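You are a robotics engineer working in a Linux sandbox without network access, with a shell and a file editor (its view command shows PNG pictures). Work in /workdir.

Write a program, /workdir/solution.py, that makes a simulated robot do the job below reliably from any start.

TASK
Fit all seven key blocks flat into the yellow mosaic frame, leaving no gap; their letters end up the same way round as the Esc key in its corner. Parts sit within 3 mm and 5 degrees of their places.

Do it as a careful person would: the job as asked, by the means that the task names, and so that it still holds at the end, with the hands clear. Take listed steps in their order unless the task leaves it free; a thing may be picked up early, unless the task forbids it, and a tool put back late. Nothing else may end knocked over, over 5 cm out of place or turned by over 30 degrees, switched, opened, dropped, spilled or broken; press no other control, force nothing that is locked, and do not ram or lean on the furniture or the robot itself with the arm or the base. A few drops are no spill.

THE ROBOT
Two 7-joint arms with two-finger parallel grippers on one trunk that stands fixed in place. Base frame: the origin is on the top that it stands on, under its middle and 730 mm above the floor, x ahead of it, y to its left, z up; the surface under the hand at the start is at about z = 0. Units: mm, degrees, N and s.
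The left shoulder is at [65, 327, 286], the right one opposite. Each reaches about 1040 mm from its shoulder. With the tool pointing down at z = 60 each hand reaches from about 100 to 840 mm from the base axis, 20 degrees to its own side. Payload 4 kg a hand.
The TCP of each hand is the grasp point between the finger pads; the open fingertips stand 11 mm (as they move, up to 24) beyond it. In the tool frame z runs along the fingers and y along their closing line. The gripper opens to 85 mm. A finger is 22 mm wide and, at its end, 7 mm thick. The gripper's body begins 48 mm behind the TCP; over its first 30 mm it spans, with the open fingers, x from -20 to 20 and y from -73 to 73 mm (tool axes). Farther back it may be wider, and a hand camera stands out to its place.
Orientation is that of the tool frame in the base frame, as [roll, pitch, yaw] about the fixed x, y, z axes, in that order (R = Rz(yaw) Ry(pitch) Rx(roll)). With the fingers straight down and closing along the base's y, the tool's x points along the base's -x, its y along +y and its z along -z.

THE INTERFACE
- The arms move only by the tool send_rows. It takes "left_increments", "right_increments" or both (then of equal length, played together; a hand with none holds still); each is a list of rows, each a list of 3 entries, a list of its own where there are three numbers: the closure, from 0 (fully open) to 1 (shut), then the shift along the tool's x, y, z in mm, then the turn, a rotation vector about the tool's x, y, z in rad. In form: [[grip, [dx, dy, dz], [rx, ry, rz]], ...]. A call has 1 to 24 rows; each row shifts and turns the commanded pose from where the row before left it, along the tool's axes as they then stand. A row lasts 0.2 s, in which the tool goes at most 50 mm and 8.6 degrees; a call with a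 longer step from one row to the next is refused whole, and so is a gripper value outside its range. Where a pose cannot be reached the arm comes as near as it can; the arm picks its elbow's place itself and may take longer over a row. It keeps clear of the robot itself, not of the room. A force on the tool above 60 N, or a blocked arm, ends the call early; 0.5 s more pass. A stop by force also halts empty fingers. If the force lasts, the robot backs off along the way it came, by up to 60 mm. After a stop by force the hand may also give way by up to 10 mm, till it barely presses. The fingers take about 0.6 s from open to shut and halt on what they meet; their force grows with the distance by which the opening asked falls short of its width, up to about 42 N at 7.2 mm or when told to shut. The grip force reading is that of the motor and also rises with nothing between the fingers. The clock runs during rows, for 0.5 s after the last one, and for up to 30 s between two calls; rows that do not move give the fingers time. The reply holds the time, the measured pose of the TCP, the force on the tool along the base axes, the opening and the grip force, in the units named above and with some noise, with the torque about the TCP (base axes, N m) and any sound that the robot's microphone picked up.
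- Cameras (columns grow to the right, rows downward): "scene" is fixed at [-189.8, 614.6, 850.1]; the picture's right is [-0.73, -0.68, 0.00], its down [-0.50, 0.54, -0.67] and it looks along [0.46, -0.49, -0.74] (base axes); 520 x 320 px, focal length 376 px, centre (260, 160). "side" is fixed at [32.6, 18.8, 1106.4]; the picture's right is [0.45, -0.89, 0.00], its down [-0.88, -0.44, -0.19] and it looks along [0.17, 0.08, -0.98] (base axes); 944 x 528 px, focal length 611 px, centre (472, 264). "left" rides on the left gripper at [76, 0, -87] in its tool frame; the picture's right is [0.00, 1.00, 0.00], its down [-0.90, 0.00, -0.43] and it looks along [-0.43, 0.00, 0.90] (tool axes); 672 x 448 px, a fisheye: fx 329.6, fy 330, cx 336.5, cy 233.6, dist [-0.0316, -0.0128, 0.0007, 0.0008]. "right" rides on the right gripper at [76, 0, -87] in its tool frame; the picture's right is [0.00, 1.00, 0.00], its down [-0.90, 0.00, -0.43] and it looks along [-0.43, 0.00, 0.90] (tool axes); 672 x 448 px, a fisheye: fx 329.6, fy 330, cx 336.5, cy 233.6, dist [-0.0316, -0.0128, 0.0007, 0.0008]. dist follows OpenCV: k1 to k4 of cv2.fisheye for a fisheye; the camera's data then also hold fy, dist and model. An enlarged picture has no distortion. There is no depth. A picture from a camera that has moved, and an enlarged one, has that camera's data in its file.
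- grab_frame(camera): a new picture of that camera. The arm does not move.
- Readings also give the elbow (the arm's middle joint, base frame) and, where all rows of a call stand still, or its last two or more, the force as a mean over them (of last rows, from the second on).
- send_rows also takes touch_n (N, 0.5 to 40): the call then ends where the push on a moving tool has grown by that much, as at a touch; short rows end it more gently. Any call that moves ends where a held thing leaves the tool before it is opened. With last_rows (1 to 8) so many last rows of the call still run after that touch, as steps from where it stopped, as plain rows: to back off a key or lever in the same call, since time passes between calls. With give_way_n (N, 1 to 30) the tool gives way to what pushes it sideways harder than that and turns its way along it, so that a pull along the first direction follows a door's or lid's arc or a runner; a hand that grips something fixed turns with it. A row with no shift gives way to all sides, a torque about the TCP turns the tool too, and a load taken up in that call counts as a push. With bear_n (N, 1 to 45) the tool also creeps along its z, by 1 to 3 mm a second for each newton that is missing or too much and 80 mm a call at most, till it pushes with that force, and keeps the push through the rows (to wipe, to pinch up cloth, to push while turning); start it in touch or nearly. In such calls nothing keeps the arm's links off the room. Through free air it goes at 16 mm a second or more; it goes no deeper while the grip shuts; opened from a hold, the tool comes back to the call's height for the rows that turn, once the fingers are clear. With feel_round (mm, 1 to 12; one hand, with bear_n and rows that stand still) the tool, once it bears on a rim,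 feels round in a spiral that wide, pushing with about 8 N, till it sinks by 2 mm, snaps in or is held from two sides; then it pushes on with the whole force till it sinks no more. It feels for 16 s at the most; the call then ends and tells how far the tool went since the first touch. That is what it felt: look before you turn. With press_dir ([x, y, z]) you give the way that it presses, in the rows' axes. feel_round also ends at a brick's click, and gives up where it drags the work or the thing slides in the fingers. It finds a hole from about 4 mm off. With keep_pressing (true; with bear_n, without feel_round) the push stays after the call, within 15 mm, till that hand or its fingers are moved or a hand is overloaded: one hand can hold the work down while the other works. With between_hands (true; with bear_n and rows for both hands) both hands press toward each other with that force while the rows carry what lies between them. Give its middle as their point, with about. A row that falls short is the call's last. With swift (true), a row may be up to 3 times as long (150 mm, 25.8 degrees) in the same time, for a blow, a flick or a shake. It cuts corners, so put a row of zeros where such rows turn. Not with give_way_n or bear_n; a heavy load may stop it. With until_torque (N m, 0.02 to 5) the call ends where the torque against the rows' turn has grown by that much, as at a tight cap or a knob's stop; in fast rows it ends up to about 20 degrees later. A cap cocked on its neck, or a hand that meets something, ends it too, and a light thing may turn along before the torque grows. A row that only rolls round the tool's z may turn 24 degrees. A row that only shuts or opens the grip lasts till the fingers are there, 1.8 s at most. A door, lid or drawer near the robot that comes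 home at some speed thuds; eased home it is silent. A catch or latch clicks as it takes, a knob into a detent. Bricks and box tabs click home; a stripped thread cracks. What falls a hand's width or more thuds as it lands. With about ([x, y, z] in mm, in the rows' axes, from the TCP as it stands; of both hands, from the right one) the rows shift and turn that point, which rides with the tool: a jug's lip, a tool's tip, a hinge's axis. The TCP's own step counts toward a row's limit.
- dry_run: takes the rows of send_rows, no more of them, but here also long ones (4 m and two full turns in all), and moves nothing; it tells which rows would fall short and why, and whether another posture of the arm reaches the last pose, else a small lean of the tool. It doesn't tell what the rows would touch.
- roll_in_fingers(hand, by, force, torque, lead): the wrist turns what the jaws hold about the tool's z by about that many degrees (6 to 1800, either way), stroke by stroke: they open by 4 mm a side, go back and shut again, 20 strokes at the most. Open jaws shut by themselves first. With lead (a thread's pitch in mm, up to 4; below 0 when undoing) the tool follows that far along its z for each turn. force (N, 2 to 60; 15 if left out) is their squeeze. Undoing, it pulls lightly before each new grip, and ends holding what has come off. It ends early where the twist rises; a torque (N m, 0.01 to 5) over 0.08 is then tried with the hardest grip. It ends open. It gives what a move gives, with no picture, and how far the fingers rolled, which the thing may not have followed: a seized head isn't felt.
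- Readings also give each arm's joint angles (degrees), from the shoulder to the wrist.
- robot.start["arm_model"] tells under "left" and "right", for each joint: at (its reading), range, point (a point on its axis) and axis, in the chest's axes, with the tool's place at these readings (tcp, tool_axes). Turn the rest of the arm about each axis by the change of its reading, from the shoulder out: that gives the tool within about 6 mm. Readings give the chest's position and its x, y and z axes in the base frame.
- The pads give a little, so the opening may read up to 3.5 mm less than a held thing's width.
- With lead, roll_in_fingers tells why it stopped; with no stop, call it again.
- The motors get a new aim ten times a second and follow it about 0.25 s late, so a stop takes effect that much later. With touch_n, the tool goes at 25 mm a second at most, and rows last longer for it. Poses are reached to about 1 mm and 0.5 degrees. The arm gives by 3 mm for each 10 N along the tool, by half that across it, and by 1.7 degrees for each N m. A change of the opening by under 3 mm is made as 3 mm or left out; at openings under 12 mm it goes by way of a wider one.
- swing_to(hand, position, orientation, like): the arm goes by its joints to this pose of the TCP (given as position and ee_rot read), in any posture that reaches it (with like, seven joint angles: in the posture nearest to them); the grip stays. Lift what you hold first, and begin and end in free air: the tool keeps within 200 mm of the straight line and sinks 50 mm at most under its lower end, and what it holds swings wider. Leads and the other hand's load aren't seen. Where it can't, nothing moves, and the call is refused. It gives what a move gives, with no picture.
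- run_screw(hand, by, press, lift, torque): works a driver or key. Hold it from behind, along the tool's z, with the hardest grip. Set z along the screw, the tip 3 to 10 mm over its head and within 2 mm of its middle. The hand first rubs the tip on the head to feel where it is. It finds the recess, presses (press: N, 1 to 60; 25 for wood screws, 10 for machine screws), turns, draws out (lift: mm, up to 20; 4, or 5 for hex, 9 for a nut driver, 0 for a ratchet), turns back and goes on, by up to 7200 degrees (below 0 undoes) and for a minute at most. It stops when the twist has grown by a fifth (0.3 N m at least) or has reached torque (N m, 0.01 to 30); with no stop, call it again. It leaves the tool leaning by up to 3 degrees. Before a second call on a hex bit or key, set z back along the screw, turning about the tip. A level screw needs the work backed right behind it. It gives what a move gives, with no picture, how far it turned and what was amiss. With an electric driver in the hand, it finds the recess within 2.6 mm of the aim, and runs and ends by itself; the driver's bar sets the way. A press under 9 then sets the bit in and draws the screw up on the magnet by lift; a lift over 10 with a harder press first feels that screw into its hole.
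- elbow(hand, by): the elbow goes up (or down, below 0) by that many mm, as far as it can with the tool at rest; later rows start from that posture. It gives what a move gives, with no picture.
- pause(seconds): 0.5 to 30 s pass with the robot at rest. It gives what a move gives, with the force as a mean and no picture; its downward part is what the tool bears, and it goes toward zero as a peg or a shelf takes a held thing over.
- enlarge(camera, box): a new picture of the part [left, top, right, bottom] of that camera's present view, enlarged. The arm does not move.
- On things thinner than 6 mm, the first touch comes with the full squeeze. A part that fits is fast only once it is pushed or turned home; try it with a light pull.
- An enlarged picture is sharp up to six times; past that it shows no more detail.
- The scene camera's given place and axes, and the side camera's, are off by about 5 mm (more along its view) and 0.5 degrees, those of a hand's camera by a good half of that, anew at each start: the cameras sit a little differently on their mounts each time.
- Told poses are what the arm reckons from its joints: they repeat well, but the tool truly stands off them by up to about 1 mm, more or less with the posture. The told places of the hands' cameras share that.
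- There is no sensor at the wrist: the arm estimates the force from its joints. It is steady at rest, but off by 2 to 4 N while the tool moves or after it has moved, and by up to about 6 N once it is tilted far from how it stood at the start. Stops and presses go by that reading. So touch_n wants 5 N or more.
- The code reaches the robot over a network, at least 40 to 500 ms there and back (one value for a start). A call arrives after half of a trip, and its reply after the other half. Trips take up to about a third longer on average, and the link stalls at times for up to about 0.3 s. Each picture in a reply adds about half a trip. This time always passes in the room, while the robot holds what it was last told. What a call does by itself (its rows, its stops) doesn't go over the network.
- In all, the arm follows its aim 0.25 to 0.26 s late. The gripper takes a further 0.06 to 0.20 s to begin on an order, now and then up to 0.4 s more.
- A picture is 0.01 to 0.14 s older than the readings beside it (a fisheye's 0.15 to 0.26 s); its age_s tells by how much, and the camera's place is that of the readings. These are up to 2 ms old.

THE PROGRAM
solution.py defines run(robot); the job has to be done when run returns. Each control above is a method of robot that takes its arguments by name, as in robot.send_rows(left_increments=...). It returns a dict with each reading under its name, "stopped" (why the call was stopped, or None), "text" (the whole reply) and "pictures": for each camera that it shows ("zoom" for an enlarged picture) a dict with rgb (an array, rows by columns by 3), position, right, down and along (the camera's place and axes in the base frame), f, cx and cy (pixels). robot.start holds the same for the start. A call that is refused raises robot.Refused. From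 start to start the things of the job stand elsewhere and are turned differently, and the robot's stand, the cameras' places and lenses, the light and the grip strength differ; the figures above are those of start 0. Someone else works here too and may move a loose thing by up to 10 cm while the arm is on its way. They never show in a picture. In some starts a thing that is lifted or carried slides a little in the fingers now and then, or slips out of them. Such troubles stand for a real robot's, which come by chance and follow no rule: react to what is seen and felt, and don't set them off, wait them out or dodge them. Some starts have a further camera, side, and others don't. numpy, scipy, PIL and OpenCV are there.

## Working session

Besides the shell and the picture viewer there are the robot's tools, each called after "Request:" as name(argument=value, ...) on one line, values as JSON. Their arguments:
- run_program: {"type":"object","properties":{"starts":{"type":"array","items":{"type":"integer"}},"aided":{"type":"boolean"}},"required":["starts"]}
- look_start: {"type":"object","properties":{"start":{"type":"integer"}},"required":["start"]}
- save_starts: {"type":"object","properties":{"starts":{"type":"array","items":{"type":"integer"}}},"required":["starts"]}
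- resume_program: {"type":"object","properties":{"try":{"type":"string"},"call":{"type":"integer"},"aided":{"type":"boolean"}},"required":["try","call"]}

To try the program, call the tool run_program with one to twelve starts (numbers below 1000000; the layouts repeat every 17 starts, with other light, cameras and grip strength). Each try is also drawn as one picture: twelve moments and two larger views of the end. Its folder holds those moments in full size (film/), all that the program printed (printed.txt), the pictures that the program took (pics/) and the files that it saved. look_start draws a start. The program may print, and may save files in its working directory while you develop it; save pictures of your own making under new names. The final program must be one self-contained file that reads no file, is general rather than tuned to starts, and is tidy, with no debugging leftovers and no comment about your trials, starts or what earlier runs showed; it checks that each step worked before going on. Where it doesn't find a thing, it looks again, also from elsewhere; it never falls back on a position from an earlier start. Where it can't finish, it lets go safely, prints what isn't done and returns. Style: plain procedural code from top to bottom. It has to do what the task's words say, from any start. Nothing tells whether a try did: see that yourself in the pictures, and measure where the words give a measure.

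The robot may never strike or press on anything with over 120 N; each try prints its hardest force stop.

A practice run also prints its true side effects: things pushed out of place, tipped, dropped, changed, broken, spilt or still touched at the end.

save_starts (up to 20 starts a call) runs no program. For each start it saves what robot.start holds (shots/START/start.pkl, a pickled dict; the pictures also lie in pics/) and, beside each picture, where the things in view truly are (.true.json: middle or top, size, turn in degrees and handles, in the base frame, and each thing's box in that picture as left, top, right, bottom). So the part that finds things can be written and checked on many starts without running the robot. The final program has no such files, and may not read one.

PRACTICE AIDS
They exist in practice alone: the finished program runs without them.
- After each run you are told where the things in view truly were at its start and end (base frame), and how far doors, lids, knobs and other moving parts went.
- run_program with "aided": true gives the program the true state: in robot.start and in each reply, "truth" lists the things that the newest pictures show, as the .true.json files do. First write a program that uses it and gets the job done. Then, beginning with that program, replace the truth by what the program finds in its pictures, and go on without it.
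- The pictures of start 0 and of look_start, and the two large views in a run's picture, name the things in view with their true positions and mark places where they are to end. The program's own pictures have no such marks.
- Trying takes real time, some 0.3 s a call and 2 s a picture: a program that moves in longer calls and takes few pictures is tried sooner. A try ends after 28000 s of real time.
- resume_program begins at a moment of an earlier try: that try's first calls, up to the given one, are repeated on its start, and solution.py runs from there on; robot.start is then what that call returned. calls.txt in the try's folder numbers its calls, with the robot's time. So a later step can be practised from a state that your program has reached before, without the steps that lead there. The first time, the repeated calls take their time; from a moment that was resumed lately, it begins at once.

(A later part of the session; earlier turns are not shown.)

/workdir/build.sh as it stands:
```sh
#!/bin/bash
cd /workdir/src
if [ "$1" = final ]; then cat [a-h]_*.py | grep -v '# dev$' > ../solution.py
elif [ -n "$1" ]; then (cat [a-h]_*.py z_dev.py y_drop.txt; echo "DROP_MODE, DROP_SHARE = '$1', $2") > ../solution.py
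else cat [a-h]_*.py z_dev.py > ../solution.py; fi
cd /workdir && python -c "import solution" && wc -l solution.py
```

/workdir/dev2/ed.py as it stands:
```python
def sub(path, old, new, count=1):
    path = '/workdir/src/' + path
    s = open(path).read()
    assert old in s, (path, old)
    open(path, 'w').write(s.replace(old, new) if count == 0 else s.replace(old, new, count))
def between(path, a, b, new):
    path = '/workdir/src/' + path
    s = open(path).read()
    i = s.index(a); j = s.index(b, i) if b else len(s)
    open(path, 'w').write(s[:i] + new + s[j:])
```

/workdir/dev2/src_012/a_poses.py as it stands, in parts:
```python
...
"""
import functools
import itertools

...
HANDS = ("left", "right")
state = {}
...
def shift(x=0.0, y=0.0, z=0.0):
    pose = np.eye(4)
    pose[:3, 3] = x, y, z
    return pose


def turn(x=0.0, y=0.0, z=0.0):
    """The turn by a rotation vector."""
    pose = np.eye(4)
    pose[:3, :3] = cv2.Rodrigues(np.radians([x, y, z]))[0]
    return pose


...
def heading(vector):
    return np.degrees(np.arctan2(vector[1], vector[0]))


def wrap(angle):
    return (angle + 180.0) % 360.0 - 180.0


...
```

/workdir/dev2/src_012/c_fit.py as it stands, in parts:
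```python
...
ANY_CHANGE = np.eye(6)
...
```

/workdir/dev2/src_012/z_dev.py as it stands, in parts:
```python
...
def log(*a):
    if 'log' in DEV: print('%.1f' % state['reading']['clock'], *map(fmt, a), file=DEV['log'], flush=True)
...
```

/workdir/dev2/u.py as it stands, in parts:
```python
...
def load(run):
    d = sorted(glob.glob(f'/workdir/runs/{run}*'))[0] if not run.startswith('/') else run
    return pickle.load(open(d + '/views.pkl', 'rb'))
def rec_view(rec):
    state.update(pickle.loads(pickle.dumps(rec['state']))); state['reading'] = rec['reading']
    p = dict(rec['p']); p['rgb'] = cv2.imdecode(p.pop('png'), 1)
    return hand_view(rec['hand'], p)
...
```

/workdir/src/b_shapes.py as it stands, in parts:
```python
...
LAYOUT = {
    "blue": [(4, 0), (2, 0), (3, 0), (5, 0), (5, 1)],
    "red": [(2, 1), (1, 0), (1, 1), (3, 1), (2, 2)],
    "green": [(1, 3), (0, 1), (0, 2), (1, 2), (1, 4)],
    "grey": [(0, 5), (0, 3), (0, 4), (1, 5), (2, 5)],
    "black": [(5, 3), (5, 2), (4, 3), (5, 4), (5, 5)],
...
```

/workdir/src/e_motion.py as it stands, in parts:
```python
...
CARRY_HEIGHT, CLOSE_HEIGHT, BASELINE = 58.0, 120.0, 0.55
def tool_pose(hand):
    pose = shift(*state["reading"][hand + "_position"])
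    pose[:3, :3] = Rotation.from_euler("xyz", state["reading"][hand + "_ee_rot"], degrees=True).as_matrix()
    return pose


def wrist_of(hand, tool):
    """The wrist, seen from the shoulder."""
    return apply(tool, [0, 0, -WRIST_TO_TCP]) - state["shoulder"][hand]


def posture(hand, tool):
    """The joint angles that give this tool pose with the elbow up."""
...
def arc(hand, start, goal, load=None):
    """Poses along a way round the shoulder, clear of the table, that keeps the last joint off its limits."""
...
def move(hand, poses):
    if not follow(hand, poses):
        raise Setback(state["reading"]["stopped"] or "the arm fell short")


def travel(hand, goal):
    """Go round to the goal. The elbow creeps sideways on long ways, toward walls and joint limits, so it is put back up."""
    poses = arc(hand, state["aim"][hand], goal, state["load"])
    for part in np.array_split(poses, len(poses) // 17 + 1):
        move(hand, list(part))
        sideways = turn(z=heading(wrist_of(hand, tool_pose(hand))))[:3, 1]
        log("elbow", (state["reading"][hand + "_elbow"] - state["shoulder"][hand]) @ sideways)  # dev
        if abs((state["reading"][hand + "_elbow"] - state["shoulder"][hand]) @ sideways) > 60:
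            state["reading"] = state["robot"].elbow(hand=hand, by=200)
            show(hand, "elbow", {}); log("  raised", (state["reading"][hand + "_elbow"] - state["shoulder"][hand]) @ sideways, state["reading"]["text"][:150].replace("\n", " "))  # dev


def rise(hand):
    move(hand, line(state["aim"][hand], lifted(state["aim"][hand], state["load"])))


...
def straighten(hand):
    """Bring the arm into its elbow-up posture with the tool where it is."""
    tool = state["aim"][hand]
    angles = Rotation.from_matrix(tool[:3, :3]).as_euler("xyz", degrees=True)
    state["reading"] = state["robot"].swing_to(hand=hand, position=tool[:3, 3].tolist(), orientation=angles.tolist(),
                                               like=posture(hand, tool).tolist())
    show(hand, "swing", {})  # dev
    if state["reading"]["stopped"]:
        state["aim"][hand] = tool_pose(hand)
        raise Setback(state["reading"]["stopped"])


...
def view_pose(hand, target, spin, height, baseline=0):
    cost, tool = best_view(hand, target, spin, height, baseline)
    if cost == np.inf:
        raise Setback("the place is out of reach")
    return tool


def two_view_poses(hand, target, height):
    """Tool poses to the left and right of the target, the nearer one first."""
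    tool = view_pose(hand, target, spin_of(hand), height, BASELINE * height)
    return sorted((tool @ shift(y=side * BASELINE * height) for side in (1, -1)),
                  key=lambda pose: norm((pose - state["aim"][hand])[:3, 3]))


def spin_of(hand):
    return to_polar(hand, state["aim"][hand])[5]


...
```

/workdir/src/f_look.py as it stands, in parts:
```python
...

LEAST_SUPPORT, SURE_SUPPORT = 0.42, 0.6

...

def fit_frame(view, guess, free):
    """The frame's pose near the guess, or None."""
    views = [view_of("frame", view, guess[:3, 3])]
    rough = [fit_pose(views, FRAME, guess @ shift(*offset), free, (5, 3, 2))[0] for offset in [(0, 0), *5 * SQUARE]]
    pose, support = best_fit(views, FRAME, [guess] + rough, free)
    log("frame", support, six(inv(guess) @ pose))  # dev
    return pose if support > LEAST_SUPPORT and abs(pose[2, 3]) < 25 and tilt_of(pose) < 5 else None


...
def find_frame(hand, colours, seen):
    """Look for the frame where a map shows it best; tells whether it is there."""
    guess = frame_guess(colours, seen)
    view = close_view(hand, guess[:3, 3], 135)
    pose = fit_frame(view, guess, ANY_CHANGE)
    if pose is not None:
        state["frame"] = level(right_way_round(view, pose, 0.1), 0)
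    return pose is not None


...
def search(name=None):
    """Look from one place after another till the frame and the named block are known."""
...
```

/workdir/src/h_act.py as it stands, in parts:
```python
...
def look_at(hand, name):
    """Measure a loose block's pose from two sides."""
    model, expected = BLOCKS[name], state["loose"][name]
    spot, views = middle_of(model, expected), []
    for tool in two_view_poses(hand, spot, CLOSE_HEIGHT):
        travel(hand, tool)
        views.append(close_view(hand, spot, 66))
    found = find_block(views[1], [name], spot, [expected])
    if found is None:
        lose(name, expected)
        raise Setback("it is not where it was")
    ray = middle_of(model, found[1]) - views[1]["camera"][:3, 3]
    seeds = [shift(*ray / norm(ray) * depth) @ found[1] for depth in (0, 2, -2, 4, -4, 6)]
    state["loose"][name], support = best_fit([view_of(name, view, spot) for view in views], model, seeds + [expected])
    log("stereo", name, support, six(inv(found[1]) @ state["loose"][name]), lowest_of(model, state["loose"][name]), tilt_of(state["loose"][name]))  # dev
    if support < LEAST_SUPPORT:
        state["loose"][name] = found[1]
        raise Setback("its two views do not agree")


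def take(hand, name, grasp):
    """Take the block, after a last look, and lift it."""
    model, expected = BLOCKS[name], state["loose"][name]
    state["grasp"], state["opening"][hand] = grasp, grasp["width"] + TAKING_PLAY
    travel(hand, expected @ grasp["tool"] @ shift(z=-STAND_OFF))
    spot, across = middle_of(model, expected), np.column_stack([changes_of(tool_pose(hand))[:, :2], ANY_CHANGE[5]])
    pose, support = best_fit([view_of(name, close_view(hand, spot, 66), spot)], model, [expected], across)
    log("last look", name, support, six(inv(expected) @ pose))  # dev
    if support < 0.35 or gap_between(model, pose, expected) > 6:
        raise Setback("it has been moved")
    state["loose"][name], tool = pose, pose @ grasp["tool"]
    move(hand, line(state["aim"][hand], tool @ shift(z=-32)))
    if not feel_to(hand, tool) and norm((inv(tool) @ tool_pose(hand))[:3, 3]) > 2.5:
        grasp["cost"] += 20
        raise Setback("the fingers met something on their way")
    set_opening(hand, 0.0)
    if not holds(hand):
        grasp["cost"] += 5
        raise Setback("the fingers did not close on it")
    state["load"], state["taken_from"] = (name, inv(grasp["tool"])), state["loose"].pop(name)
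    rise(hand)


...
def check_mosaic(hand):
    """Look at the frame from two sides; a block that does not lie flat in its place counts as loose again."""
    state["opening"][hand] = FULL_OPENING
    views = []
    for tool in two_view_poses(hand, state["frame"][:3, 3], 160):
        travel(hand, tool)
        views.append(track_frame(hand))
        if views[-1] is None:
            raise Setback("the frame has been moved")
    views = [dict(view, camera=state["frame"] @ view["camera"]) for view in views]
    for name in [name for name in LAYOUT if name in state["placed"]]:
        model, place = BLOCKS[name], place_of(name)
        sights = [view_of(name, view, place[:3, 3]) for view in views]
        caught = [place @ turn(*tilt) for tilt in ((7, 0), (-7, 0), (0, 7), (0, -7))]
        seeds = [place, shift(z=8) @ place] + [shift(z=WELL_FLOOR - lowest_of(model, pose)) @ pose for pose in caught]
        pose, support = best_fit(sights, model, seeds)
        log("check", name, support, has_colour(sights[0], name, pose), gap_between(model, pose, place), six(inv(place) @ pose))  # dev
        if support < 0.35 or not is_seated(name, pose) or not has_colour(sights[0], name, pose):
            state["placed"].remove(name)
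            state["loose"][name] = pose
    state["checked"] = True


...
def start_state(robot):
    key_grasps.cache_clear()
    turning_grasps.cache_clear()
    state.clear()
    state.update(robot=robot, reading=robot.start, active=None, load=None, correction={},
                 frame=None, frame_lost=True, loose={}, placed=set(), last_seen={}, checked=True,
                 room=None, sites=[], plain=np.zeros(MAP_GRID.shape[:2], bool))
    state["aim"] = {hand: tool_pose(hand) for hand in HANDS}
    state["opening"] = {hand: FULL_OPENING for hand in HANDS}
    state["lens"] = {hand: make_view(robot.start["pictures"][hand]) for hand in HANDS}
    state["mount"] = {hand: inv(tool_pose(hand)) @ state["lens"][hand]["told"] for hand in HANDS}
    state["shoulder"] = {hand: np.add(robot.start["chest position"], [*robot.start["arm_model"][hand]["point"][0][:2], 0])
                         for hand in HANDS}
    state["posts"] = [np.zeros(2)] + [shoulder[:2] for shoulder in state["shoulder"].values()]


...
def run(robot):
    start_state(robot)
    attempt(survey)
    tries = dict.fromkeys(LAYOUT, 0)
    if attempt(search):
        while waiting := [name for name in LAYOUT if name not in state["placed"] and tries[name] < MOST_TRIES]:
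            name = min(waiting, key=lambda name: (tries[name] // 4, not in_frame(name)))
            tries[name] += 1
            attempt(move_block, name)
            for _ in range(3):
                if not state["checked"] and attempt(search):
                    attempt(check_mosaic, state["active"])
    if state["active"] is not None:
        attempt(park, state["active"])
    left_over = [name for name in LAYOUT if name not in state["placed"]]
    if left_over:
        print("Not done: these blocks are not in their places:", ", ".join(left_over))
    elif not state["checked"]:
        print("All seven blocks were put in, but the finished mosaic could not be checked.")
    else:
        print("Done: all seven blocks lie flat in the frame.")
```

Request:
run_program(starts=[29,30,31,32,33,34,35,36,37,38,39,40])

```text
start 29: the program ran to its end; ended at 450 s after 226 calls; force stops 0; side effects: none; picture: runs/017_start29/film.png
truly, at the start (base frame, mm): mosaic frame middle [239.0, 189.0, 14.0], turned -11.0 degrees; blue key block middle [428.0, -66.0, 26.0], turned 96.0 degrees; red key block middle [274.0, 15.0, 26.0], turned -13.0 degrees; cream key block middle [355.0, 365.0, 25.0], turned -55.0 degrees; green key block middle [307.0, -199.0, 26.0], turned 93.0 degrees; black key block middle [335.0, 620.0, 26.0], turned -83.0 degrees; orange key block middle [253.0, 386.0, 26.0], turned -12.0 degrees; grey key block middle [336.0, 522.0, 26.0], turned 144.0 degrees; right block board middle [315.0, -89.0, 5.0], turned -79.0 degrees; left block board middle [303.0, 496.0, 5.0], turned -90.0 degrees
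truly, at the end (base frame, mm): mosaic frame middle [239.0, 190.0, 14.0], turned -11.0 degrees; blue key block middle [265.0, 224.0, 28.0], turned -10.0 degrees; red key block middle [234.0, 220.0, 28.0], turned -11.0 degrees; cream key block middle [249.0, 197.0, 28.0], turned -10.0 degrees; green key block middle [201.0, 197.0, 28.0], turned -11.0 degrees; black key block middle [273.0, 163.0, 28.0], turned -10.0 degrees; orange key block middle [241.0, 150.0, 28.0], turned -10.0 degrees; grey key block middle [205.0, 166.0, 28.0], turned -11.0 degrees
Done: all seven blocks lie flat in the frame.

start 30: the program ran to its end; ended at 393 s after 221 calls; force stops 0; side effects: none; picture: runs/017_start30/film.png
truly, at the start (base frame, mm): mosaic frame middle [378.0, -288.0, 14.0], turned 84.0 degrees; blue key block middle [383.0, -547.0, 26.0], turned 122.0 degrees; red key block middle [322.0, -437.0, 26.0], turned 98.0 degrees; cream key block middle [294.0, 40.0, 26.0], turned 46.0 degrees; green key block middle [379.0, -660.0, 26.0], turned -113.0 degrees; black key block middle [426.0, -91.0, 26.0], turned 169.0 degrees; orange key block middle [401.0, 39.0, 26.0], turned -107.0 degrees; grey key block middle [404.0, 137.0, 26.0], turned -116.0 degrees; right block board middle [348.0, -540.0, 5.0], turned -90.0 degrees; left block board middle [347.0, 17.0, 5.0], turned -80.0 degrees
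truly, at the end (base frame, mm): mosaic frame middle [378.0, -288.0, 14.0], turned 84.0 degrees; blue key block middle [341.0, -265.0, 28.0], turned 84.0 degrees; red key block middle [348.0, -295.0, 28.0], turned 84.0 degrees; cream key block middle [369.0, -278.0, 28.0], turned 85.0 degrees; green key block middle [373.0, -327.0, 28.0], turned 83.0 degrees; black key block middle [400.0, -252.0, 28.0], turned 84.0 degrees; orange key block middle [417.0, -283.0, 28.0], turned 84.0 degrees; grey key block middle [403.0, -320.0, 28.0], turned 84.0 degrees
Done: all seven blocks lie flat in the frame.

start 31: the program ran to its end; ended at 413 s after 226 calls; force stops 0; side effects: none; picture: runs/017_start31/film.png
truly, at the start (base frame, mm): mosaic frame middle [385.0, 150.0, 14.0], turned -11.0 degrees; blue key block middle [318.0, -278.0, 21.0], turned -3.0 degrees; red key block middle [483.0, -18.0, 23.0], turned 6.0 degrees; cream key block middle [350.0, 397.0, 26.0], turned -86.0 degrees; green key block middle [398.0, -192.0, 26.0], turned 90.0 degrees; black key block middle [310.0, 288.0, 26.0], turned 96.0 degrees; orange key block middle [468.0, 522.0, 23.0], turned -130.0 degrees; grey key block middle [494.0, 342.0, 21.0], turned -19.0 degrees; right block board middle [350.0, -132.0, 5.0], turned -89.0 degrees; left block board middle [342.0, 422.0, 5.0], turned -85.0 degrees
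truly, at the end (base frame, mm): mosaic frame middle [385.0, 150.0, 14.0], turned -11.0 degrees; blue key block middle [412.0, 184.0, 28.0], turned -12.0 degrees; red key block middle [381.0, 180.0, 28.0], turned -11.0 degrees; cream key block middle [397.0, 157.0, 28.0], turned -10.0 degrees; green key block middle [348.0, 157.0, 28.0], turned -12.0 degrees; black key block middle [419.0, 123.0, 28.0], turned -11.0 degrees; orange key block middle [387.0, 110.0, 28.0], turned -10.0 degrees; grey key block middle [351.0, 127.0, 28.0], turned -12.0 degrees
Done: all seven blocks lie flat in the frame.

start 32: the program ran to its end; ended at 432 s after 260 calls; force stops 0; side effects: none; picture: runs/017_start32/film.png
truly, at the start (base frame, mm): mosaic frame middle [467.0, 10.0, 14.0], turned 138.0 degrees; blue key block middle [448.0, -319.0, 26.0], turned -171.0 degrees; red key block middle [347.0, -382.0, 23.0], turned 1.0 degrees; cream key block middle [289.0, 320.0, 26.0], turned -108.0 degrees; green key block middle [323.0, -267.0, 26.0], turned 177.0 degrees; black key block middle [401.0, 283.0, 26.0], turned 116.0 degrees; orange key block middle [396.0, 475.0, 26.0], turned -103.0 degrees; grey key block middle [463.0, 404.0, 24.0], turned 18.0 degrees; right block board middle [365.0, -247.0, 5.0], turned -92.0 degrees; left block board middle [315.0, 363.0, 5.0], turned -106.0 degrees
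truly, at the end (base frame, mm): mosaic frame middle [467.0, 10.0, 14.0], turned 138.0 degrees; blue key block middle [426.0, -5.0, 28.0], turned 138.0 degrees; red key block middle [455.0, -18.0, 28.0], turned 137.0 degrees; cream key block middle [455.0, 10.0, 28.0], turned 137.0 degrees; green key block middle [495.0, -16.0, 28.0], turned 137.0 degrees; black key block middle [452.0, 50.0, 28.0], turned 139.0 degrees; orange key block middle [486.0, 45.0, 28.0], turned 138.0 degrees; grey key block middle [508.0, 12.0, 28.0], turned 138.0 degrees
move_block red: stopped in row 9 (right hand): the held thing left the tool; the commanded pose is now the measured one
move_block orange: stopped in row 3 (left hand): the held thing left the tool; the commanded pose is now the measured one
Done: all seven blocks lie flat in the frame.

start 33: the program ran to its end; ended at 488 s after 248 calls; force stops 0; side effects: none; picture: runs/017_start33/film.png
truly, at the start (base frame, mm): mosaic frame middle [300.0, 190.0, 14.0], turned 71.0 degrees; blue key block middle [368.0, 37.0, 17.0], turned -22.0 degrees; red key block middle [217.0, -133.0, 26.0], turned -87.0 degrees; cream key block middle [193.0, 438.0, 26.0], turned -167.0 degrees; green key block middle [310.0, -207.0, 26.0], turned -146.0 degrees; black key block middle [375.0, 447.0, 22.0], turned 112.0 degrees; orange key block middle [183.0, 549.0, 26.0], turned 4.0 degrees; grey key block middle [362.0, 585.0, 26.0], turned 88.0 degrees; left block board middle [236.0, 492.0, 5.0], turned -92.0 degrees; right block board middle [260.0, -109.0, 5.0], turned -94.0 degrees
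truly, at the end (base frame, mm): mosaic frame middle [300.0, 190.0, 14.0], turned 71.0 degrees; blue key block middle [270.0, 221.0, 28.0], turned 71.0 degrees; red key block middle [270.0, 191.0, 28.0], turned 71.0 degrees; cream key block middle [294.0, 203.0, 28.0], turned 71.0 degrees; green key block middle [287.0, 154.0, 28.0], turned 69.0 degrees; black key block middle [330.0, 220.0, 28.0], turned 71.0 degrees; orange key block middle [339.0, 186.0, 28.0], turned 71.0 degrees; grey key block middle [318.0, 153.0, 28.0], turned 70.0 degrees
move_block red: stopped in row 8 (right hand): the held thing left the tool; the commanded pose is now the measured one
Done: all seven blocks lie flat in the frame.

start 34: the program ran to its end; ended at 407 s after 230 calls; force stops 0; side effects: none; picture: runs/017_start34/film.png
truly, at the start (base frame, mm): mosaic frame middle [260.0, 69.0, 14.0], turned 35.0 degrees; blue key block middle [353.0, -317.0, 26.0], turned -138.0 degrees; red key block middle [268.0, -189.0, 26.0], turned 160.0 degrees; cream key block middle [308.0, 319.0, 26.0], turned -111.0 degrees; green key block middle [394.0, -199.0, 26.0], turned -16.0 degrees; black key block middle [392.0, 321.0, 26.0], turned 161.0 degrees; orange key block middle [261.0, 516.0, 26.0], turned -126.0 degrees; grey key block middle [427.0, 478.0, 26.0], turned -129.0 degrees; right block board middle [320.0, -228.0, 5.0], turned -106.0 degrees; left block board middle [313.0, 433.0, 5.0], turned -85.0 degrees
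truly, at the end (base frame, mm): mosaic frame middle [260.0, 69.0, 14.0], turned 35.0 degrees; blue key block middle [253.0, 112.0, 28.0], turned 35.0 degrees; red key block middle [235.0, 86.0, 28.0], turned 35.0 degrees; cream key block middle [262.0, 82.0, 28.0], turned 36.0 degrees; green key block middle [228.0, 47.0, 28.0], turned 35.0 degrees; black key block middle [302.0, 76.0, 28.0], turned 36.0 degrees; orange key block middle [290.0, 43.0, 28.0], turned 36.0 degrees; grey key block middle [253.0, 28.0, 28.0], turned 35.0 degrees
Done: all seven blocks lie flat in the frame.

start 35: the program ran to its end; ended at 425 s after 233 calls; force stops 0; side effects: none; picture: runs/017_start35/film.png
truly, at the start (base frame, mm): mosaic frame middle [387.0, 179.0, 14.0], turned -165.0 degrees; blue key block middle [412.0, -136.0, 26.0], turned 35.0 degrees; red key block middle [240.0, -45.0, 26.0], turned 53.0 degrees; cream key block middle [291.0, 411.0, 26.0], turned 20.0 degrees; green key block middle [273.0, -152.0, 26.0], turned 37.0 degrees; black key block middle [423.0, 401.0, 23.0], turned -124.0 degrees; orange key block middle [235.0, 549.0, 26.0], turned -8.0 degrees; grey key block middle [350.0, 579.0, 26.0], turned -11.0 degrees; right block board middle [299.0, -143.0, 5.0], turned -78.0 degrees; left block board middle [288.0, 475.0, 5.0], turned -89.0 degrees
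truly, at the end (base frame, mm): mosaic frame middle [387.0, 179.0, 14.0], turned -165.0 degrees; blue key block middle [378.0, 136.0, 28.0], turned -165.0 degrees; red key block middle [404.0, 154.0, 28.0], turned -165.0 degrees; cream key block middle [381.0, 167.0, 28.0], turned -165.0 degrees; green key block middle [425.0, 189.0, 28.0], turned -165.0 degrees; black key block middle [345.0, 187.0, 28.0], turned -164.0 degrees; orange key block middle [368.0, 214.0, 28.0], turned -165.0 degrees; grey key block middle [407.0, 214.0, 28.0], turned -165.0 degrees
Done: all seven blocks lie flat in the frame.

start 36: the program ran to its end; ended at 659 s after 336 calls; force stops 0; side effects: none; picture: runs/017_start36/film.png
truly, at the start (base frame, mm): mosaic frame middle [270.0, 189.0, 14.0], turned 158.0 degrees; blue key block middle [462.0, -84.0, 18.0], turned -71.0 degrees; red key block middle [321.0, 38.0, 24.0], turned -110.0 degrees; cream key block middle [428.0, 327.0, 17.0], turned 154.0 degrees; green key block middle [364.0, -185.0, 26.0], turned -90.0 degrees; black key block middle [438.0, 445.0, 22.0], turned -149.0 degrees; orange key block middle [281.0, 616.0, 22.0], turned 180.0 degrees; grey key block middle [322.0, 404.0, 26.0], turned 167.0 degrees; right block board middle [296.0, -108.0, 5.0], turned -73.0 degrees; left block board middle [298.0, 480.0, 5.0], turned -90.0 degrees
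truly, at the end (base frame, mm): mosaic frame middle [270.0, 189.0, 14.0], turned 158.0 degrees; blue key block middle [237.0, 161.0, 28.0], turned 158.0 degrees; red key block middle [268.0, 158.0, 28.0], turned 157.0 degrees; cream key block middle [258.0, 183.0, 28.0], turned 158.0 degrees; green key block middle [305.0, 174.0, 28.0], turned 157.0 degrees; black key block middle [241.0, 221.0, 28.0], turned 158.0 degrees; orange key block middle [276.0, 227.0, 28.0], turned 158.0 degrees; grey key block middle [307.0, 204.0, 28.0], turned 158.0 degrees
move_block green: the fingers did not close on it
move_block green: it is not where it was
move_block black: stopped in row 11 (left hand): the held thing left the tool; the commanded pose is now the measured one
move_block black: stopped in row 11 (left hand): the held thing left the tool; the commanded pose is now the measured one
Done: all seven blocks lie flat in the frame.

start 37: the program ran to its end; ended at 375 s after 227 calls; force stops 0; side effects: none; picture: runs/017_start37/film.png
truly, at the start (base frame, mm): mosaic frame middle [325.0, 118.0, 14.0], turned -42.0 degrees; blue key block middle [279.0, -75.0, 26.0], turned 62.0 degrees; red key block middle [221.0, 2.0, 26.0], turned -151.0 degrees; cream key block middle [529.0, 340.0, 26.0], turned -145.0 degrees; green key block middle [83.0, -151.0, 26.0], turned 153.0 degrees; black key block middle [546.0, 242.0, 26.0], turned 41.0 degrees; orange key block middle [566.0, 422.0, 26.0], turned -42.0 degrees; grey key block middle [692.0, 324.0, 26.0], turned 74.0 degrees; left block board middle [562.0, 344.0, 5.0], turned -138.0 degrees; right block board middle [179.0, -86.0, 5.0], turned -134.0 degrees
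truly, at the end (base frame, mm): mosaic frame middle [325.0, 118.0, 14.0], turned -42.0 degrees; blue key block middle [365.0, 134.0, 28.0], turned -42.0 degrees; red key block middle [337.0, 146.0, 28.0], turned -42.0 degrees; cream key block middle [339.0, 119.0, 28.0], turned -42.0 degrees; green key block middle [297.0, 143.0, 28.0], turned -42.0 degrees; black key block middle [341.0, 78.0, 28.0], turned -42.0 degrees; orange key block middle [306.0, 83.0, 28.0], turned -41.0 degrees; grey key block middle [284.0, 116.0, 28.0], turned -42.0 degrees
Done: all seven blocks lie flat in the frame.

start 38: the program ran to its end; ended at 407 s after 243 calls; force stops 0; side effects: none; picture: runs/017_start38/film.png
truly, at the start (base frame, mm): mosaic frame middle [368.0, 196.0, 14.0], turned 10.0 degrees; blue key block middle [435.0, -128.0, 25.0], turned 68.0 degrees; red key block middle [391.0, 46.0, 26.0], turned -85.0 degrees; cream key block middle [242.0, 614.0, 26.0], turned -175.0 degrees; green key block middle [279.0, 40.0, 23.0], turned 1.0 degrees; black key block middle [397.0, 453.0, 22.0], turned 4.0 degrees; orange key block middle [329.0, 565.0, 26.0], turned -3.0 degrees; grey key block middle [316.0, 349.0, 21.0], turned -160.0 degrees; right block board middle [303.0, -96.0, 5.0], turned -82.0 degrees; left block board middle [261.0, 495.0, 5.0], turned -85.0 degrees
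truly, at the end (base frame, mm): mosaic frame middle [368.0, 196.0, 14.0], turned 10.0 degrees; blue key block middle [380.0, 237.0, 28.0], turned 10.0 degrees; red key block middle [354.0, 223.0, 28.0], turned 10.0 degrees; cream key block middle [376.0, 207.0, 28.0], turned 10.0 degrees; green key block middle [330.0, 189.0, 28.0], turned 9.0 degrees; black key block middle [409.0, 184.0, 28.0], turned 10.0 degrees; orange key block middle [383.0, 159.0, 28.0], turned 10.0 degrees; grey key block middle [344.0, 162.0, 28.0], turned 10.0 degrees
move_block blue: the fingers did not close on it
move_block blue: it is not where it was
Done: all seven blocks lie flat in the frame.

start 39: the program ran to its end; ended at 442 s after 232 calls; force stops 0; side effects: none; picture: runs/017_start39/film.png
truly, at the start (base frame, mm): mosaic frame middle [395.0, -230.0, 14.0], turned -56.0 degrees; blue key block middle [439.0, -600.0, 26.0], turned 175.0 degrees; red key block middle [363.0, -403.0, 23.0], turned -77.0 degrees; cream key block middle [315.0, 39.0, 26.0], turned -154.0 degrees; green key block middle [288.0, -585.0, 26.0], turned -101.0 degrees; black key block middle [418.0, 5.0, 26.0], turned -126.0 degrees; orange key block middle [476.0, 97.0, 22.0], turned 116.0 degrees; grey key block middle [295.0, 189.0, 20.0], turned 30.0 degrees; right block board middle [348.0, -548.0, 5.0], turned -109.0 degrees; left block board middle [339.0, 38.0, 5.0], turned -92.0 degrees
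truly, at the end (base frame, mm): mosaic frame middle [395.0, -230.0, 14.0], turned -56.0 degrees; blue key block middle [438.0, -224.0, 28.0], turned -56.0 degrees; red key block middle [414.0, -205.0, 28.0], turned -56.0 degrees; cream key block middle [409.0, -231.0, 28.0], turned -56.0 degrees; green key block middle [374.0, -197.0, 28.0], turned -57.0 degrees; black key block middle [401.0, -272.0, 28.0], turned -57.0 degrees; orange key block middle [369.0, -258.0, 28.0], turned -57.0 degrees; grey key block middle [355.0, -222.0, 28.0], turned -57.0 degrees
move_block cream: stopped in row 8 (left hand): the held thing left the tool; the commanded pose is now the measured one
Done: all seven blocks lie flat in the frame.

start 40: the program ran to its end; ended at 555 s after 260 calls; force stops 0; side effects: none; picture: runs/017_start40/film.png
truly, at the start (base frame, mm): mosaic frame middle [362.0, 171.0, 14.0], turned -8.0 degrees; blue key block middle [423.0, -124.0, 26.0], turned 39.0 degrees; red key block middle [345.0, -253.0, 26.0], turned 175.0 degrees; cream key block middle [332.0, 322.0, 26.0], turned -172.0 degrees; green key block middle [392.0, 5.0, 22.0], turned -134.0 degrees; black key block middle [454.0, 318.0, 26.0], turned 159.0 degrees; orange key block middle [378.0, 542.0, 26.0], turned -179.0 degrees; grey key block middle [279.0, 515.0, 26.0], turned -159.0 degrees; left block board middle [348.0, 418.0, 5.0], turned -89.0 degrees; right block board middle [372.0, -143.0, 5.0], turned -84.0 degrees
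truly, at the end (base frame, mm): mosaic frame middle [362.0, 171.0, 14.0], turned -8.0 degrees; blue key block middle [387.0, 207.0, 28.0], turned -8.0 degrees; red key block middle [357.0, 201.0, 28.0], turned -8.0 degrees; cream key block middle [373.0, 180.0, 28.0], turned -8.0 degrees; green key block middle [324.0, 177.0, 28.0], turned -9.0 degrees; black key block middle [397.0, 147.0, 28.0], turned -8.0 degrees; orange key block middle [366.0, 132.0, 28.0], turned -8.0 degrees; grey key block middle [329.0, 146.0, 28.0], turned -8.0 degrees
move_block green: the fingers did not close on it
move_block green: it is not where it was
Done: all seven blocks lie flat in the frame.
```

```bash
cd /workdir; ls runs/017_start39; cat > dev2/sum2.py <<'E'
import sys,re,glob,numpy as np
acc={}
for d in sorted(glob.glob('/workdir/runs/'+sys.argv[1]+'*')):
    L=open(d+'/log.txt').read().splitlines(); tag=d.split('_')[-1]
    for l in L:
        w=l.split()
        if len(w)<3: continue
        k=w[1]
        def add(key,v): acc.setdefault(key,[]).append((v,tag,w[0]))
        if k=='stereo': add('stereo',float(w[3]))
        if k=='last': add('last',float(w[4]))
        if k=='held': add('held',float(w[3]))
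        if k=='frame': add('frame',float(w[2]))
        if k=='check': add('check',float(w[3])); add('-gap',-float(w[5]))
        if k=='found' and w[2]!='None': add('found',float(w[3]))
        if k=='touch': add('-touch',float(re.search(r'\[(.*)\]',l).group(1).split()[2]))
        if k=='elbow': add('-elbow',-abs(float(w[2])))
        if k=='calibration': add('-cal',-max(abs(float(x)) for x in re.findall(r'\[([^]]*)\]',l)[1].split()))
        if k=='search' or ('dry run' in l and 'every row' not in l) or ('  > ' in l and 'stopped' in l and 'as was asked' not in l and 'left the tool' not in l): print(tag,l[:200])
        if k=='SETBACK' and not re.search('left the tool|did not close|not where it was',l): print(tag,l[:150])
        if k=='plan' and w[4]=='False': print(tag,' '.join(w[:8]))
for k,v in acc.items(): print(k,len(v),' '.join('%.2f(%s@%s)'%(a,b[5:],c) for a,b,c in sorted(set(v))[:5]))
E
python dev2/sum2.py 017
```

```text
calls.txt
film
film.png
log.txt
pics
plain.npy
printed.txt
solution.py
views.pkl
start36 75.1 plan blue right False 46.35 90 18.40
start36 351.8 plan black left False -40.84 0 15.80
start36 439.4 plan black left False 36.91 75 18.40
start36 487.1 plan black left False 63.05 90 17.10
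-elbow 896 -180.07(36@101.2) -147.11(34@137.1) -144.34(39@415.2) -129.17(30@147.5) -128.11(36@133.2)
frame 337 0.40(40@9.9) 0.42(31@8.3) 0.42(36@7.1) 0.45(29@8.8) 0.46(35@7.9)
found 190 0.53(40@9.9) 0.57(33@26.8) 0.57(34@10.7) 0.57(40@498.0) 0.59(31@371.9)
-cal 24 -3.11(35@54.8) -2.43(32@54.1) -2.08(34@70.5) -1.90(40@93.5) -1.62(40@331.1)
stereo 97 0.46(29@405.0) 0.47(34@363.1) 0.50(39@387.7) 0.52(33@82.0) 0.52(34@222.9)
last 96 0.51(31@378.3) 0.53(34@370.6) 0.53(35@390.4) 0.57(38@249.5) 0.57(39@308.3)
held 84 0.50(34@382.9) 0.54(35@404.0) 0.57(29@421.6) 0.57(31@388.4) 0.57(40@527.0)
-touch 168 -4.49(36@269.6) -2.06(34@347.9) -1.21(31@191.8) -1.14(32@370.6) -1.09(34@388.8)
check 336 0.56(33@478.5) 0.58(33@275.2) 0.58(40@545.5) 0.59(39@433.8) 0.59(40@545.5)
-gap 336 -2.58(40@545.5) -2.49(40@430.6) -2.33(32@272.3) -2.22(36@647.0) -2.12(40@297.6)
```

```bash
cd /workdir; grep -v "try\|PIC\|elbow\|raised\|dry" runs/017_start36/log.txt | awk '$1>255 && $1<282' | sed 's/q \[[^]]*\]//' | cut -c1-150; cd dev2; cat > t_ff.py <<'E'
from u import *
rng=np.random.default_rng(1)
S.LEAST_SUPPORT=0.0
sup=[]
S.log=lambda *a: sup.append(a[1]) if a[0]=='frame' else None
T=[];F=[]
for d in sorted(glob.glob('/workdir/runs/017*')):
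    R=load(d)
    for r in R:
        if 'scan/close_view' in r['tag'] and rng.random()<0.25:
            v=rec_view(r); c=v['camera']; spot=c[:3,3]-c[:3,2]*(c[2,3]-20)/c[2,2]
            px=np.array(v['image'].shape[1::-1])/2; ray=c[:3,:3]@np.append((px-v['centre'])/v['focal'],1); spot=c[:3,3]-ray*(c[2,3]-20)/ray[2]
            state['loose']={}; state['frame']=None
            p=fit_frame(v,shift(*spot[:2])@turn(z=rng.uniform(0,90)),ANY_CHANGE); F.append((round(sup[-1],2),p is not None))
print(sorted(F)[::-1])
E
python t_ff.py | sed 's/np.float64//g'
```

```text
256.3   > r 2  [ 340. -126.   54.] err [-0.22 -0.57  0.41]  F [0.0, 1.4, -0.4] w 16.00 
257.6   > r 3  [ 339. -126.  104.] err [-0.52 -0.87  0.97]  F [0.4, 1.4, -0.3] w 16.00 
260.4   > r 10  [351.  24. 103.] err [-0.41 -0.07  0.15]  F [0.0, 1.4, -1.3] w 16.00 
262.9   > r 9  [302. 185. 102.] err [-0.57 -0.25  0.  ]  F [0.9, 0.0, 0.1] w 16.00 
262.9 held green 0.74 [ 0.79  0.69 -0.99 -0.05  0.11  0.33] 1.43
262.9 frame 0.70 [ 0.05  0.67 -0.38  0.    0.   -0.01]
265.4   > r 2  [300. 186.  94.] err [-0.38 -0.01  0.44]  F [0.8, -1.1, 0.6] w 16.00 
267.3   > r 6 touch_n [301. 186.  76.] err [-0.28 -0.21  0.39]  F [0.9, 0.4, -1.1] w 16.00 
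269.6   > r 9 touch_n [301. 186.  60.] err [-0.42 -0.04  8.49]  F [0.1, -0.9, 0.0] w 16.00 stopped in row 8 (right hand): the force on the tool change
269.6 touch [-0.39  0.2  -4.49  0.15 -0.29  0.03]
269.6 touch [-0.39  0.2  -4.49  0.15 -0.29  0.03]
271.0   > r 2  [302. 185.  60.] err [ 0.9 -0.5  0.1]  F [-0.2, -0.9, -0.3] w 22.80 
272.1   > r 2  [302. 186.  83.] err [0.4  0.3  0.27]  F [0.7, 1.6, -0.7] w 22.80 
274.5   > r 5  [283. 276. 160.] err [ 0.59 -0.08 -0.1 ]  F [-1.0, -1.0, -0.2] w 85.20 
274.5 frame 0.67 [ 0.05 -0.03 -0.09  0.    0.   -0.01]
277.6   > r 7  [227. 109. 160.] err [ 0.58 -0.52  0.  ]  F [-0.5, 2.2, -3.2] w 85.20 
277.6 frame 0.70 [ 0.26 -0.33 -0.01  0.    0.   -0.04]
277.6 check blue 0.76 True 0.98 [ 0.52  0.59 -0.39  0.14 -0.13 -0.07]
277.6 check red 0.75 True 1.36 [ 0.93  0.48 -0.35  0.29 -0.    0.44]
277.6 check green 0.72 True 1.75 [ 0.59 -0.26 -0.38 -1.55  0.47 -0.12]Traceback (most recent call last):
  File "/workdir/dev2/t_ff.py", line 14, in <module>
    p=fit_frame(v,shift(*spot[:2])@turn(z=rng.uniform(0,90)),ANY_CHANGE); F.append((round(sup[-1],2),p is not None))
  File "/workdir/solution.py", line 816, in fit_frame
    views = [view_of("frame", view, guess[:3, 3])]
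             ~~~~~~~^^^^^^^^^^^^^^^^^^^^^^^^^^^^^
  File "/workdir/solution.py", line 785, in view_of
    near = [model["planes"] @ inv(pose) for model, pose in known_things(name) if norm(pose[:2, 3] - spot[:2]) < 130]
                                                           ~~~~~~~~~~~~^^^^^^
  File "/workdir/solution.py", line 777, in known_things
    things.update({name: (BLOCKS[name], place_of(name)) for name in state["placed"]})
                                        ~~~~~~~~^^^^^^
  File "/workdir/solution.py", line 767, in place_of
    return (state["frame"] if frame is None else frame) @ shift((column - 2.5) * PITCH, (2.5 - row) * PITCH, WELL_FLOOR)
           ~~~~~~~~~~~~~~~~~~~~~~~~~~~~~~~~~~~~~~~~~~~~~^~~~~~~~~~~~~~~~~~~~~~~~~~~~~~~~~~~~~~~~~~~~~~~~~~~~~~~~~~~~~~~~
ValueError: matmul: Input operand 0 does not have enough dimensions (has 0, gufunc core with signature (n?,k),(k,m?)->(n?,m?) requires 1)
```

```bash
cd /workdir/dev2; sed -i "s/state\['frame'\]=None/state['frame']=None; state['placed']=set()/" t_ff.py; python t_ff.py | sed 's/np.float64//g'
```

```text
[((0.12), False), ((0.07), False), ((0.06), True), ((0.06), True), ((0.06), False), ((0.05), True), ((0.05), True), ((0.05), True), ((0.04), True), ((0.04), True), ((0.04), True), ((0.04), True), ((0.04), False), ((0.03), True), ((0.03), True), ((0.03), True), ((0.03), False), ((0.03), False), ((0.03), False), ((0.03), False), ((0.02), True), ((0.02), True), ((0.02), False), ((0.02), False), ((0.02), False), ((0.02), False)]
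```

```bash
cd /workdir; python - <<'E'
import sys; sys.path.insert(0,'dev2')
from ed import *
sub('a_poses.py','import functools\n','import contextlib\nimport functools\n')
# elbow
between('e_motion.py','def travel(hand, goal):','def rise','''def raise_elbow(hand):
    """The elbow creeps sideways as the arm works, toward walls and joint limits; put it back up when it has."""
    sideways = turn(z=heading(wrist_of(hand, tool_pose(hand))))[:3, 1]
    log("elbow", (state["reading"][hand + "_elbow"] - state["shoulder"][hand]) @ sideways)  # dev
    if abs((state["reading"][hand + "_elbow"] - state["shoulder"][hand]) @ sideways) > 60:
        with contextlib.suppress(state["robot"].Refused):
            state["reading"] = state["robot"].elbow(hand=hand, by=200)


def travel(hand, goal):
    poses = arc(hand, state["aim"][hand], goal, state["load"])
    for part in np.array_split(poses, len(poses) // 17 + 1):
        move(hand, list(part))
        raise_elbow(hand)


''')
sub('e_motion.py','''    state["reading"] = state["robot"].swing_to(hand=hand, position=tool[:3, 3].tolist(), orientation=angles.tolist(),
                                               like=posture(hand, tool).tolist())
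''','''    with contextlib.suppress(state["robot"].Refused):
        state["reading"] = state["robot"].swing_to(hand=hand, position=tool[:3, 3].tolist(), orientation=angles.tolist(),
                                                   like=posture(hand, tool).tolist())
''')
sub('e_motion.py','''def two_view_poses(hand, target, height):''','''def two_view_poses(hand, target, spin, height):''')
sub('e_motion.py','view_pose(hand, target, spin_of(hand), height, BASELINE * height)','view_pose(hand, target, spin, height, BASELINE * height)')
sub('h_act.py','''    """Measure a loose block's pose from two sides."""''','''    """Measure a loose block's pose from two sides; each further try looks from other ones."""''')
sub('h_act.py','two_view_poses(hand, spot, CLOSE_HEIGHT)','two_view_poses(hand, spot, wrap(spin_of(hand) + 100 * (state["tries"][name] > 1)), CLOSE_HEIGHT)')
sub('h_act.py','two_view_poses(hand, state["frame"][:3, 3], 160)','two_view_poses(hand, state["frame"][:3, 3], spin_of(hand), 160)')
sub('f_look.py','LEAST_SUPPORT, SURE_SUPPORT = 0.42, 0.6','''# The support that a fit needs: to confirm what is expected, to count as a find, and to end a search.
WEAK_SUPPORT, FAIR_SUPPORT, SURE_SUPPORT = 0.35, 0.42, 0.6''')
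for f in ('f_look.py','h_act.py'):
    sub(f,'LEAST_SUPPORT','FAIR_SUPPORT',0)
sub('h_act.py','support < 0.35','support < WEAK_SUPPORT',0)
sub('h_act.py','support < FAIR_SUPPORT','support < WEAK_SUPPORT',0)
sub('f_look.py','def fit_frame(view, guess, free):','def fit_frame(view, guess, free, least=FAIR_SUPPORT):')
sub('f_look.py','return pose if support > FAIR_SUPPORT and','return pose if support > least and')
sub('f_look.py','''    pose = fit_frame(view, guess, ANY_CHANGE)
    if pose is not None:''','''    pose = fit_frame(view, guess, ANY_CHANGE, WEAK_SUPPORT)
    if pose is not None:''')
sub('h_act.py','''        grasp["cost"] += 20
''','')
sub('h_act.py','''        grasp["cost"] += 5
''','')
sub('h_act.py','''    """Take the block, after a last look, and lift it."""
''','''    """Take the block, after a last look, and lift it. Should it need taking again, another grasp is preferred."""
    grasp["cost"] += 10
''')
sub('h_act.py','''    tries = dict.fromkeys(LAYOUT, 0)
''','''    tries = state["tries"]
''')
sub('h_act.py','room=None, sites=[], plain','tries=dict.fromkeys(LAYOUT, 0), room=None, plain')
sub('h_act.py','''    state["posts"] = [np.zeros(2)]''','''    state["sites"] = [shoulder * [1, 1, 0] + [300, 0, 0] for shoulder in state["shoulder"].values()]
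    state["posts"] = [np.zeros(2)]''')
E
grep -n "sites" src/*.py | cut -c1-170; python - <<'E'
import pickle,glob,numpy as np
for n in range(17):
    s=pickle.load(open(f'/workdir/shots/{n}/start.pkl','rb')); print(n,np.round(s['left_position']),np.round(s['right_position']),end=' | ')
E
```

```text
src/f_look.py:208:    lookouts += [(site, 360) for site in state["sites"]]
src/f_look.py:234:        state["sites"].append(state["aim"][hand][:3, 3] * [1, 1, 0])
src/f_look.py:243:    state["sites"] += things
src/h_act.py:245:    state["sites"] = [shoulder * [1, 1, 0] + [300, 0, 0] for shoulder in state["shoulder"].values()]
0 [371. 271. 322.] [452. -86. 290.] | 1 [385. 446. 342.] [376.  10. 352.] | 2 [451. 602. 265.] [374.  43. 313.] | 3 [538. 435. 277.] [374. -42. 300.] | 4 [449. 631. 273.] [375.  28. 255.] | 5 [538. -76. 316.] [ 378. -391.  319.] | 6 [449. 476. 255.] [376. -13. 315.] | 7 [452. 301. 334.] [ 436. -148.  333.] | 8 [490. 572. 257.] [372.  49. 326.] | 9 [440. 410. 257.] [457. -55. 259.] | 10 [540.  59. 325.] [ 375. -266.  344.] | 11 [439. 136. 255.] [ 424. -180.  321.] | 12 [473. 589. 308.] [375. -22. 321.] | 13 [592. -44. 244.] [ 418. -511.  329.] | 14 [423. 342. 340.] [373. -51. 336.] | 15 [447. 109. 262.] [ 470. -275.  341.] | 16 [430. 475. 285.] [374.  40. 263.] | 
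```

```bash
cd /workdir; python - <<'E'
import sys; sys.path.insert(0,'dev2')
from ed import *
sub('f_look.py','''        state["sites"].append(state["aim"][hand][:3, 3] * [1, 1, 0])
''','')
sub('h_act.py','''[shoulder * [1, 1, 0] + [300, 0, 0] for shoulder in state["shoulder"].values()]''','''[tool_pose(hand)[:3, 3] * [1, 1, 0] for hand in HANDS]''')
sub('y_drop.txt','''    if DROP_MODE == 'frame':''','''    if DROP_MODE == 'shift':
        a = rng.uniform(0, 2 * np.pi); r = rng.choice([8, 20, 40, 75, 100])
        state['frame'] = shift(r * np.cos(a), r * np.sin(a)) @ state['frame'] @ turn(z=rng.uniform(-30, 30) * (r > 10))
        log('SHIFT', name, r); print('test shift', name, r)
        return plain_fit_in(hand, name)
    if DROP_MODE == 'frame':''')
E
./build.sh shift 0.6
```

```text
1522 solution.py
```

Request:
run_program(starts=[7,10,14,11])

```text
start 7: the program ran to its end; ended at 508 s after 240 calls; force stops 0; side effects: none; picture: runs/018_start7/film.png
truly, at the start (base frame, mm): mosaic frame middle [342.0, 106.0, 14.0], turned -11.0 degrees; blue key block middle [360.0, -147.0, 26.0], turned -156.0 degrees; red key block middle [250.0, -202.0, 26.0], turned 89.0 degrees; cream key block middle [232.0, 361.0, 26.0], turned 89.0 degrees; green key block middle [332.0, -326.0, 26.0], turned -121.0 degrees; black key block middle [303.0, 280.0, 25.0], turned 159.0 degrees; orange key block middle [313.0, 461.0, 26.0], turned -39.0 degrees; grey key block middle [400.0, 450.0, 26.0], turned -179.0 degrees; right block board middle [309.0, -211.0, 5.0], turned -85.0 degrees; left block board middle [295.0, 412.0, 5.0], turned -98.0 degrees
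truly, at the end (base frame, mm): mosaic frame middle [342.0, 106.0, 14.0], turned -11.0 degrees; blue key block middle [369.0, 140.0, 28.0], turned -11.0 degrees; red key block middle [338.0, 136.0, 28.0], turned -12.0 degrees; cream key block middle [353.0, 114.0, 28.0], turned -12.0 degrees; green key block middle [304.0, 114.0, 28.0], turned -12.0 degrees; black key block middle [376.0, 80.0, 28.0], turned -11.0 degrees; orange key block middle [343.0, 67.0, 28.0], turned -12.0 degrees; grey key block middle [308.0, 83.0, 28.0], turned -12.0 degrees
test shift blue 100
test shift green 75
test shift black 20
test shift cream 8
Done: all seven blocks lie flat in the frame.

start 10: the program ran to its end; ended at 423 s after 238 calls; force stops 0; side effects: none; picture: runs/018_start10/film.png
truly, at the start (base frame, mm): mosaic frame middle [482.0, -51.0, 14.0], turned 88.0 degrees; blue key block middle [455.0, -240.0, 22.0], turned -104.0 degrees; red key block middle [354.0, -211.0, 26.0], turned 73.0 degrees; cream key block middle [360.0, 175.0, 26.0], turned 55.0 degrees; green key block middle [367.0, -368.0, 26.0], turned -37.0 degrees; black key block middle [400.0, 366.0, 22.0], turned 83.0 degrees; orange key block middle [293.0, 285.0, 26.0], turned 6.0 degrees; grey key block middle [298.0, 380.0, 22.0], turned 104.0 degrees; right block board middle [286.0, -320.0, 5.0], turned -111.0 degrees; left block board middle [348.0, 230.0, 5.0], turned -90.0 degrees
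truly, at the end (base frame, mm): mosaic frame middle [482.0, -51.0, 14.0], turned 88.0 degrees; blue key block middle [444.0, -30.0, 28.0], turned 89.0 degrees; red key block middle [453.0, -60.0, 28.0], turned 88.0 degrees; cream key block middle [474.0, -42.0, 28.0], turned 88.0 degrees; green key block middle [481.0, -90.0, 28.0], turned 87.0 degrees; black key block middle [503.0, -13.0, 28.0], turned 88.0 degrees; orange key block middle [521.0, -44.0, 28.0], turned 88.0 degrees; grey key block middle [511.0, -82.0, 28.0], turned 88.0 degrees
test shift red 100
test shift grey 8
test shift black 75
test shift cream 100
Done: all seven blocks lie flat in the frame.

start 14: the program ran to its end; ended at 1167 s after 484 calls; force stops 0; side effects: none; picture: runs/018_start14/film.png
truly, at the start (base frame, mm): mosaic frame middle [385.0, 150.0, 14.0], turned -11.0 degrees; blue key block middle [318.0, -278.0, 21.0], turned -3.0 degrees; red key block middle [483.0, -18.0, 23.0], turned 6.0 degrees; cream key block middle [350.0, 397.0, 26.0], turned -86.0 degrees; green key block middle [398.0, -192.0, 26.0], turned 90.0 degrees; black key block middle [310.0, 288.0, 26.0], turned 96.0 degrees; orange key block middle [467.0, 522.0, 23.0], turned -130.0 degrees; grey key block middle [494.0, 342.0, 21.0], turned -19.0 degrees; right block board middle [350.0, -131.0, 5.0], turned -89.0 degrees; left block board middle [342.0, 422.0, 5.0], turned -85.0 degrees
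truly, at the end (base frame, mm): mosaic frame middle [385.0, 150.0, 14.0], turned -11.0 degrees; blue key block middle [410.0, 185.0, 28.0], turned -12.0 degrees; red key block middle [381.0, 181.0, 28.0], turned -11.0 degrees; cream key block middle [395.0, 158.0, 28.0], turned -12.0 degrees; green key block middle [347.0, 158.0, 28.0], turned -12.0 degrees; black key block middle [419.0, 124.0, 28.0], turned -12.0 degrees; orange key block middle [387.0, 111.0, 28.0], turned -12.0 degrees; grey key block middle [350.0, 128.0, 28.0], turned -11.0 degrees
test shift blue 40
move_block blue: it does not go in
move_block blue: it does not go in
move_block blue: it does not go in
move_block blue: it does not go in
test shift red 100
test shift green 40
move_block green: stopped in row 10 (right hand): the held thing left the tool; the commanded pose is now the measured one
test shift grey 40
move_block blue: the fingers did not close on it
move_block blue: it is not where it was
Done: all seven blocks lie flat in the frame.

start 11: the program ran to its end; ended at 543 s after 278 calls; force stops 0; side effects: none; picture: runs/018_start11/film.png
truly, at the start (base frame, mm): mosaic frame middle [483.0, 32.0, 14.0], turned -24.0 degrees; blue key block middle [454.0, -280.0, 26.0], turned -128.0 degrees; red key block middle [296.0, -339.0, 26.0], turned -169.0 degrees; cream key block middle [359.0, 279.0, 26.0], turned 39.0 degrees; green key block middle [471.0, -160.0, 24.0], turned -168.0 degrees; black key block middle [391.0, 419.0, 26.0], turned -128.0 degrees; orange key block middle [282.0, 385.0, 26.0], turned -17.0 degrees; grey key block middle [467.0, 328.0, 25.0], turned 109.0 degrees; left block board middle [342.0, 304.0, 5.0], turned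 -95.0 degrees; right block board middle [345.0, -257.0, 5.0], turned -110.0 degrees
truly, at the end (base frame, mm): mosaic frame middle [483.0, 32.0, 14.0], turned -24.0 degrees; blue key block middle [517.0, 60.0, 28.0], turned -24.0 degrees; red key block middle [486.0, 63.0, 28.0], turned -24.0 degrees; cream key block middle [495.0, 37.0, 28.0], turned -24.0 degrees; green key block middle [448.0, 48.0, 28.0], turned -24.0 degrees; black key block middle [511.0, -1.0, 28.0], turned -23.0 degrees; orange key block middle [477.0, -7.0, 28.0], turned -24.0 degrees; grey key block middle [445.0, 18.0, 28.0], turned -24.0 degrees
test shift blue 100
move_block green: the fingers did not close on it
move_block green: it is not where it was
test shift green 75
test shift grey 100
test shift orange 100
test shift cream 40
Done: all seven blocks lie flat in the frame.
```

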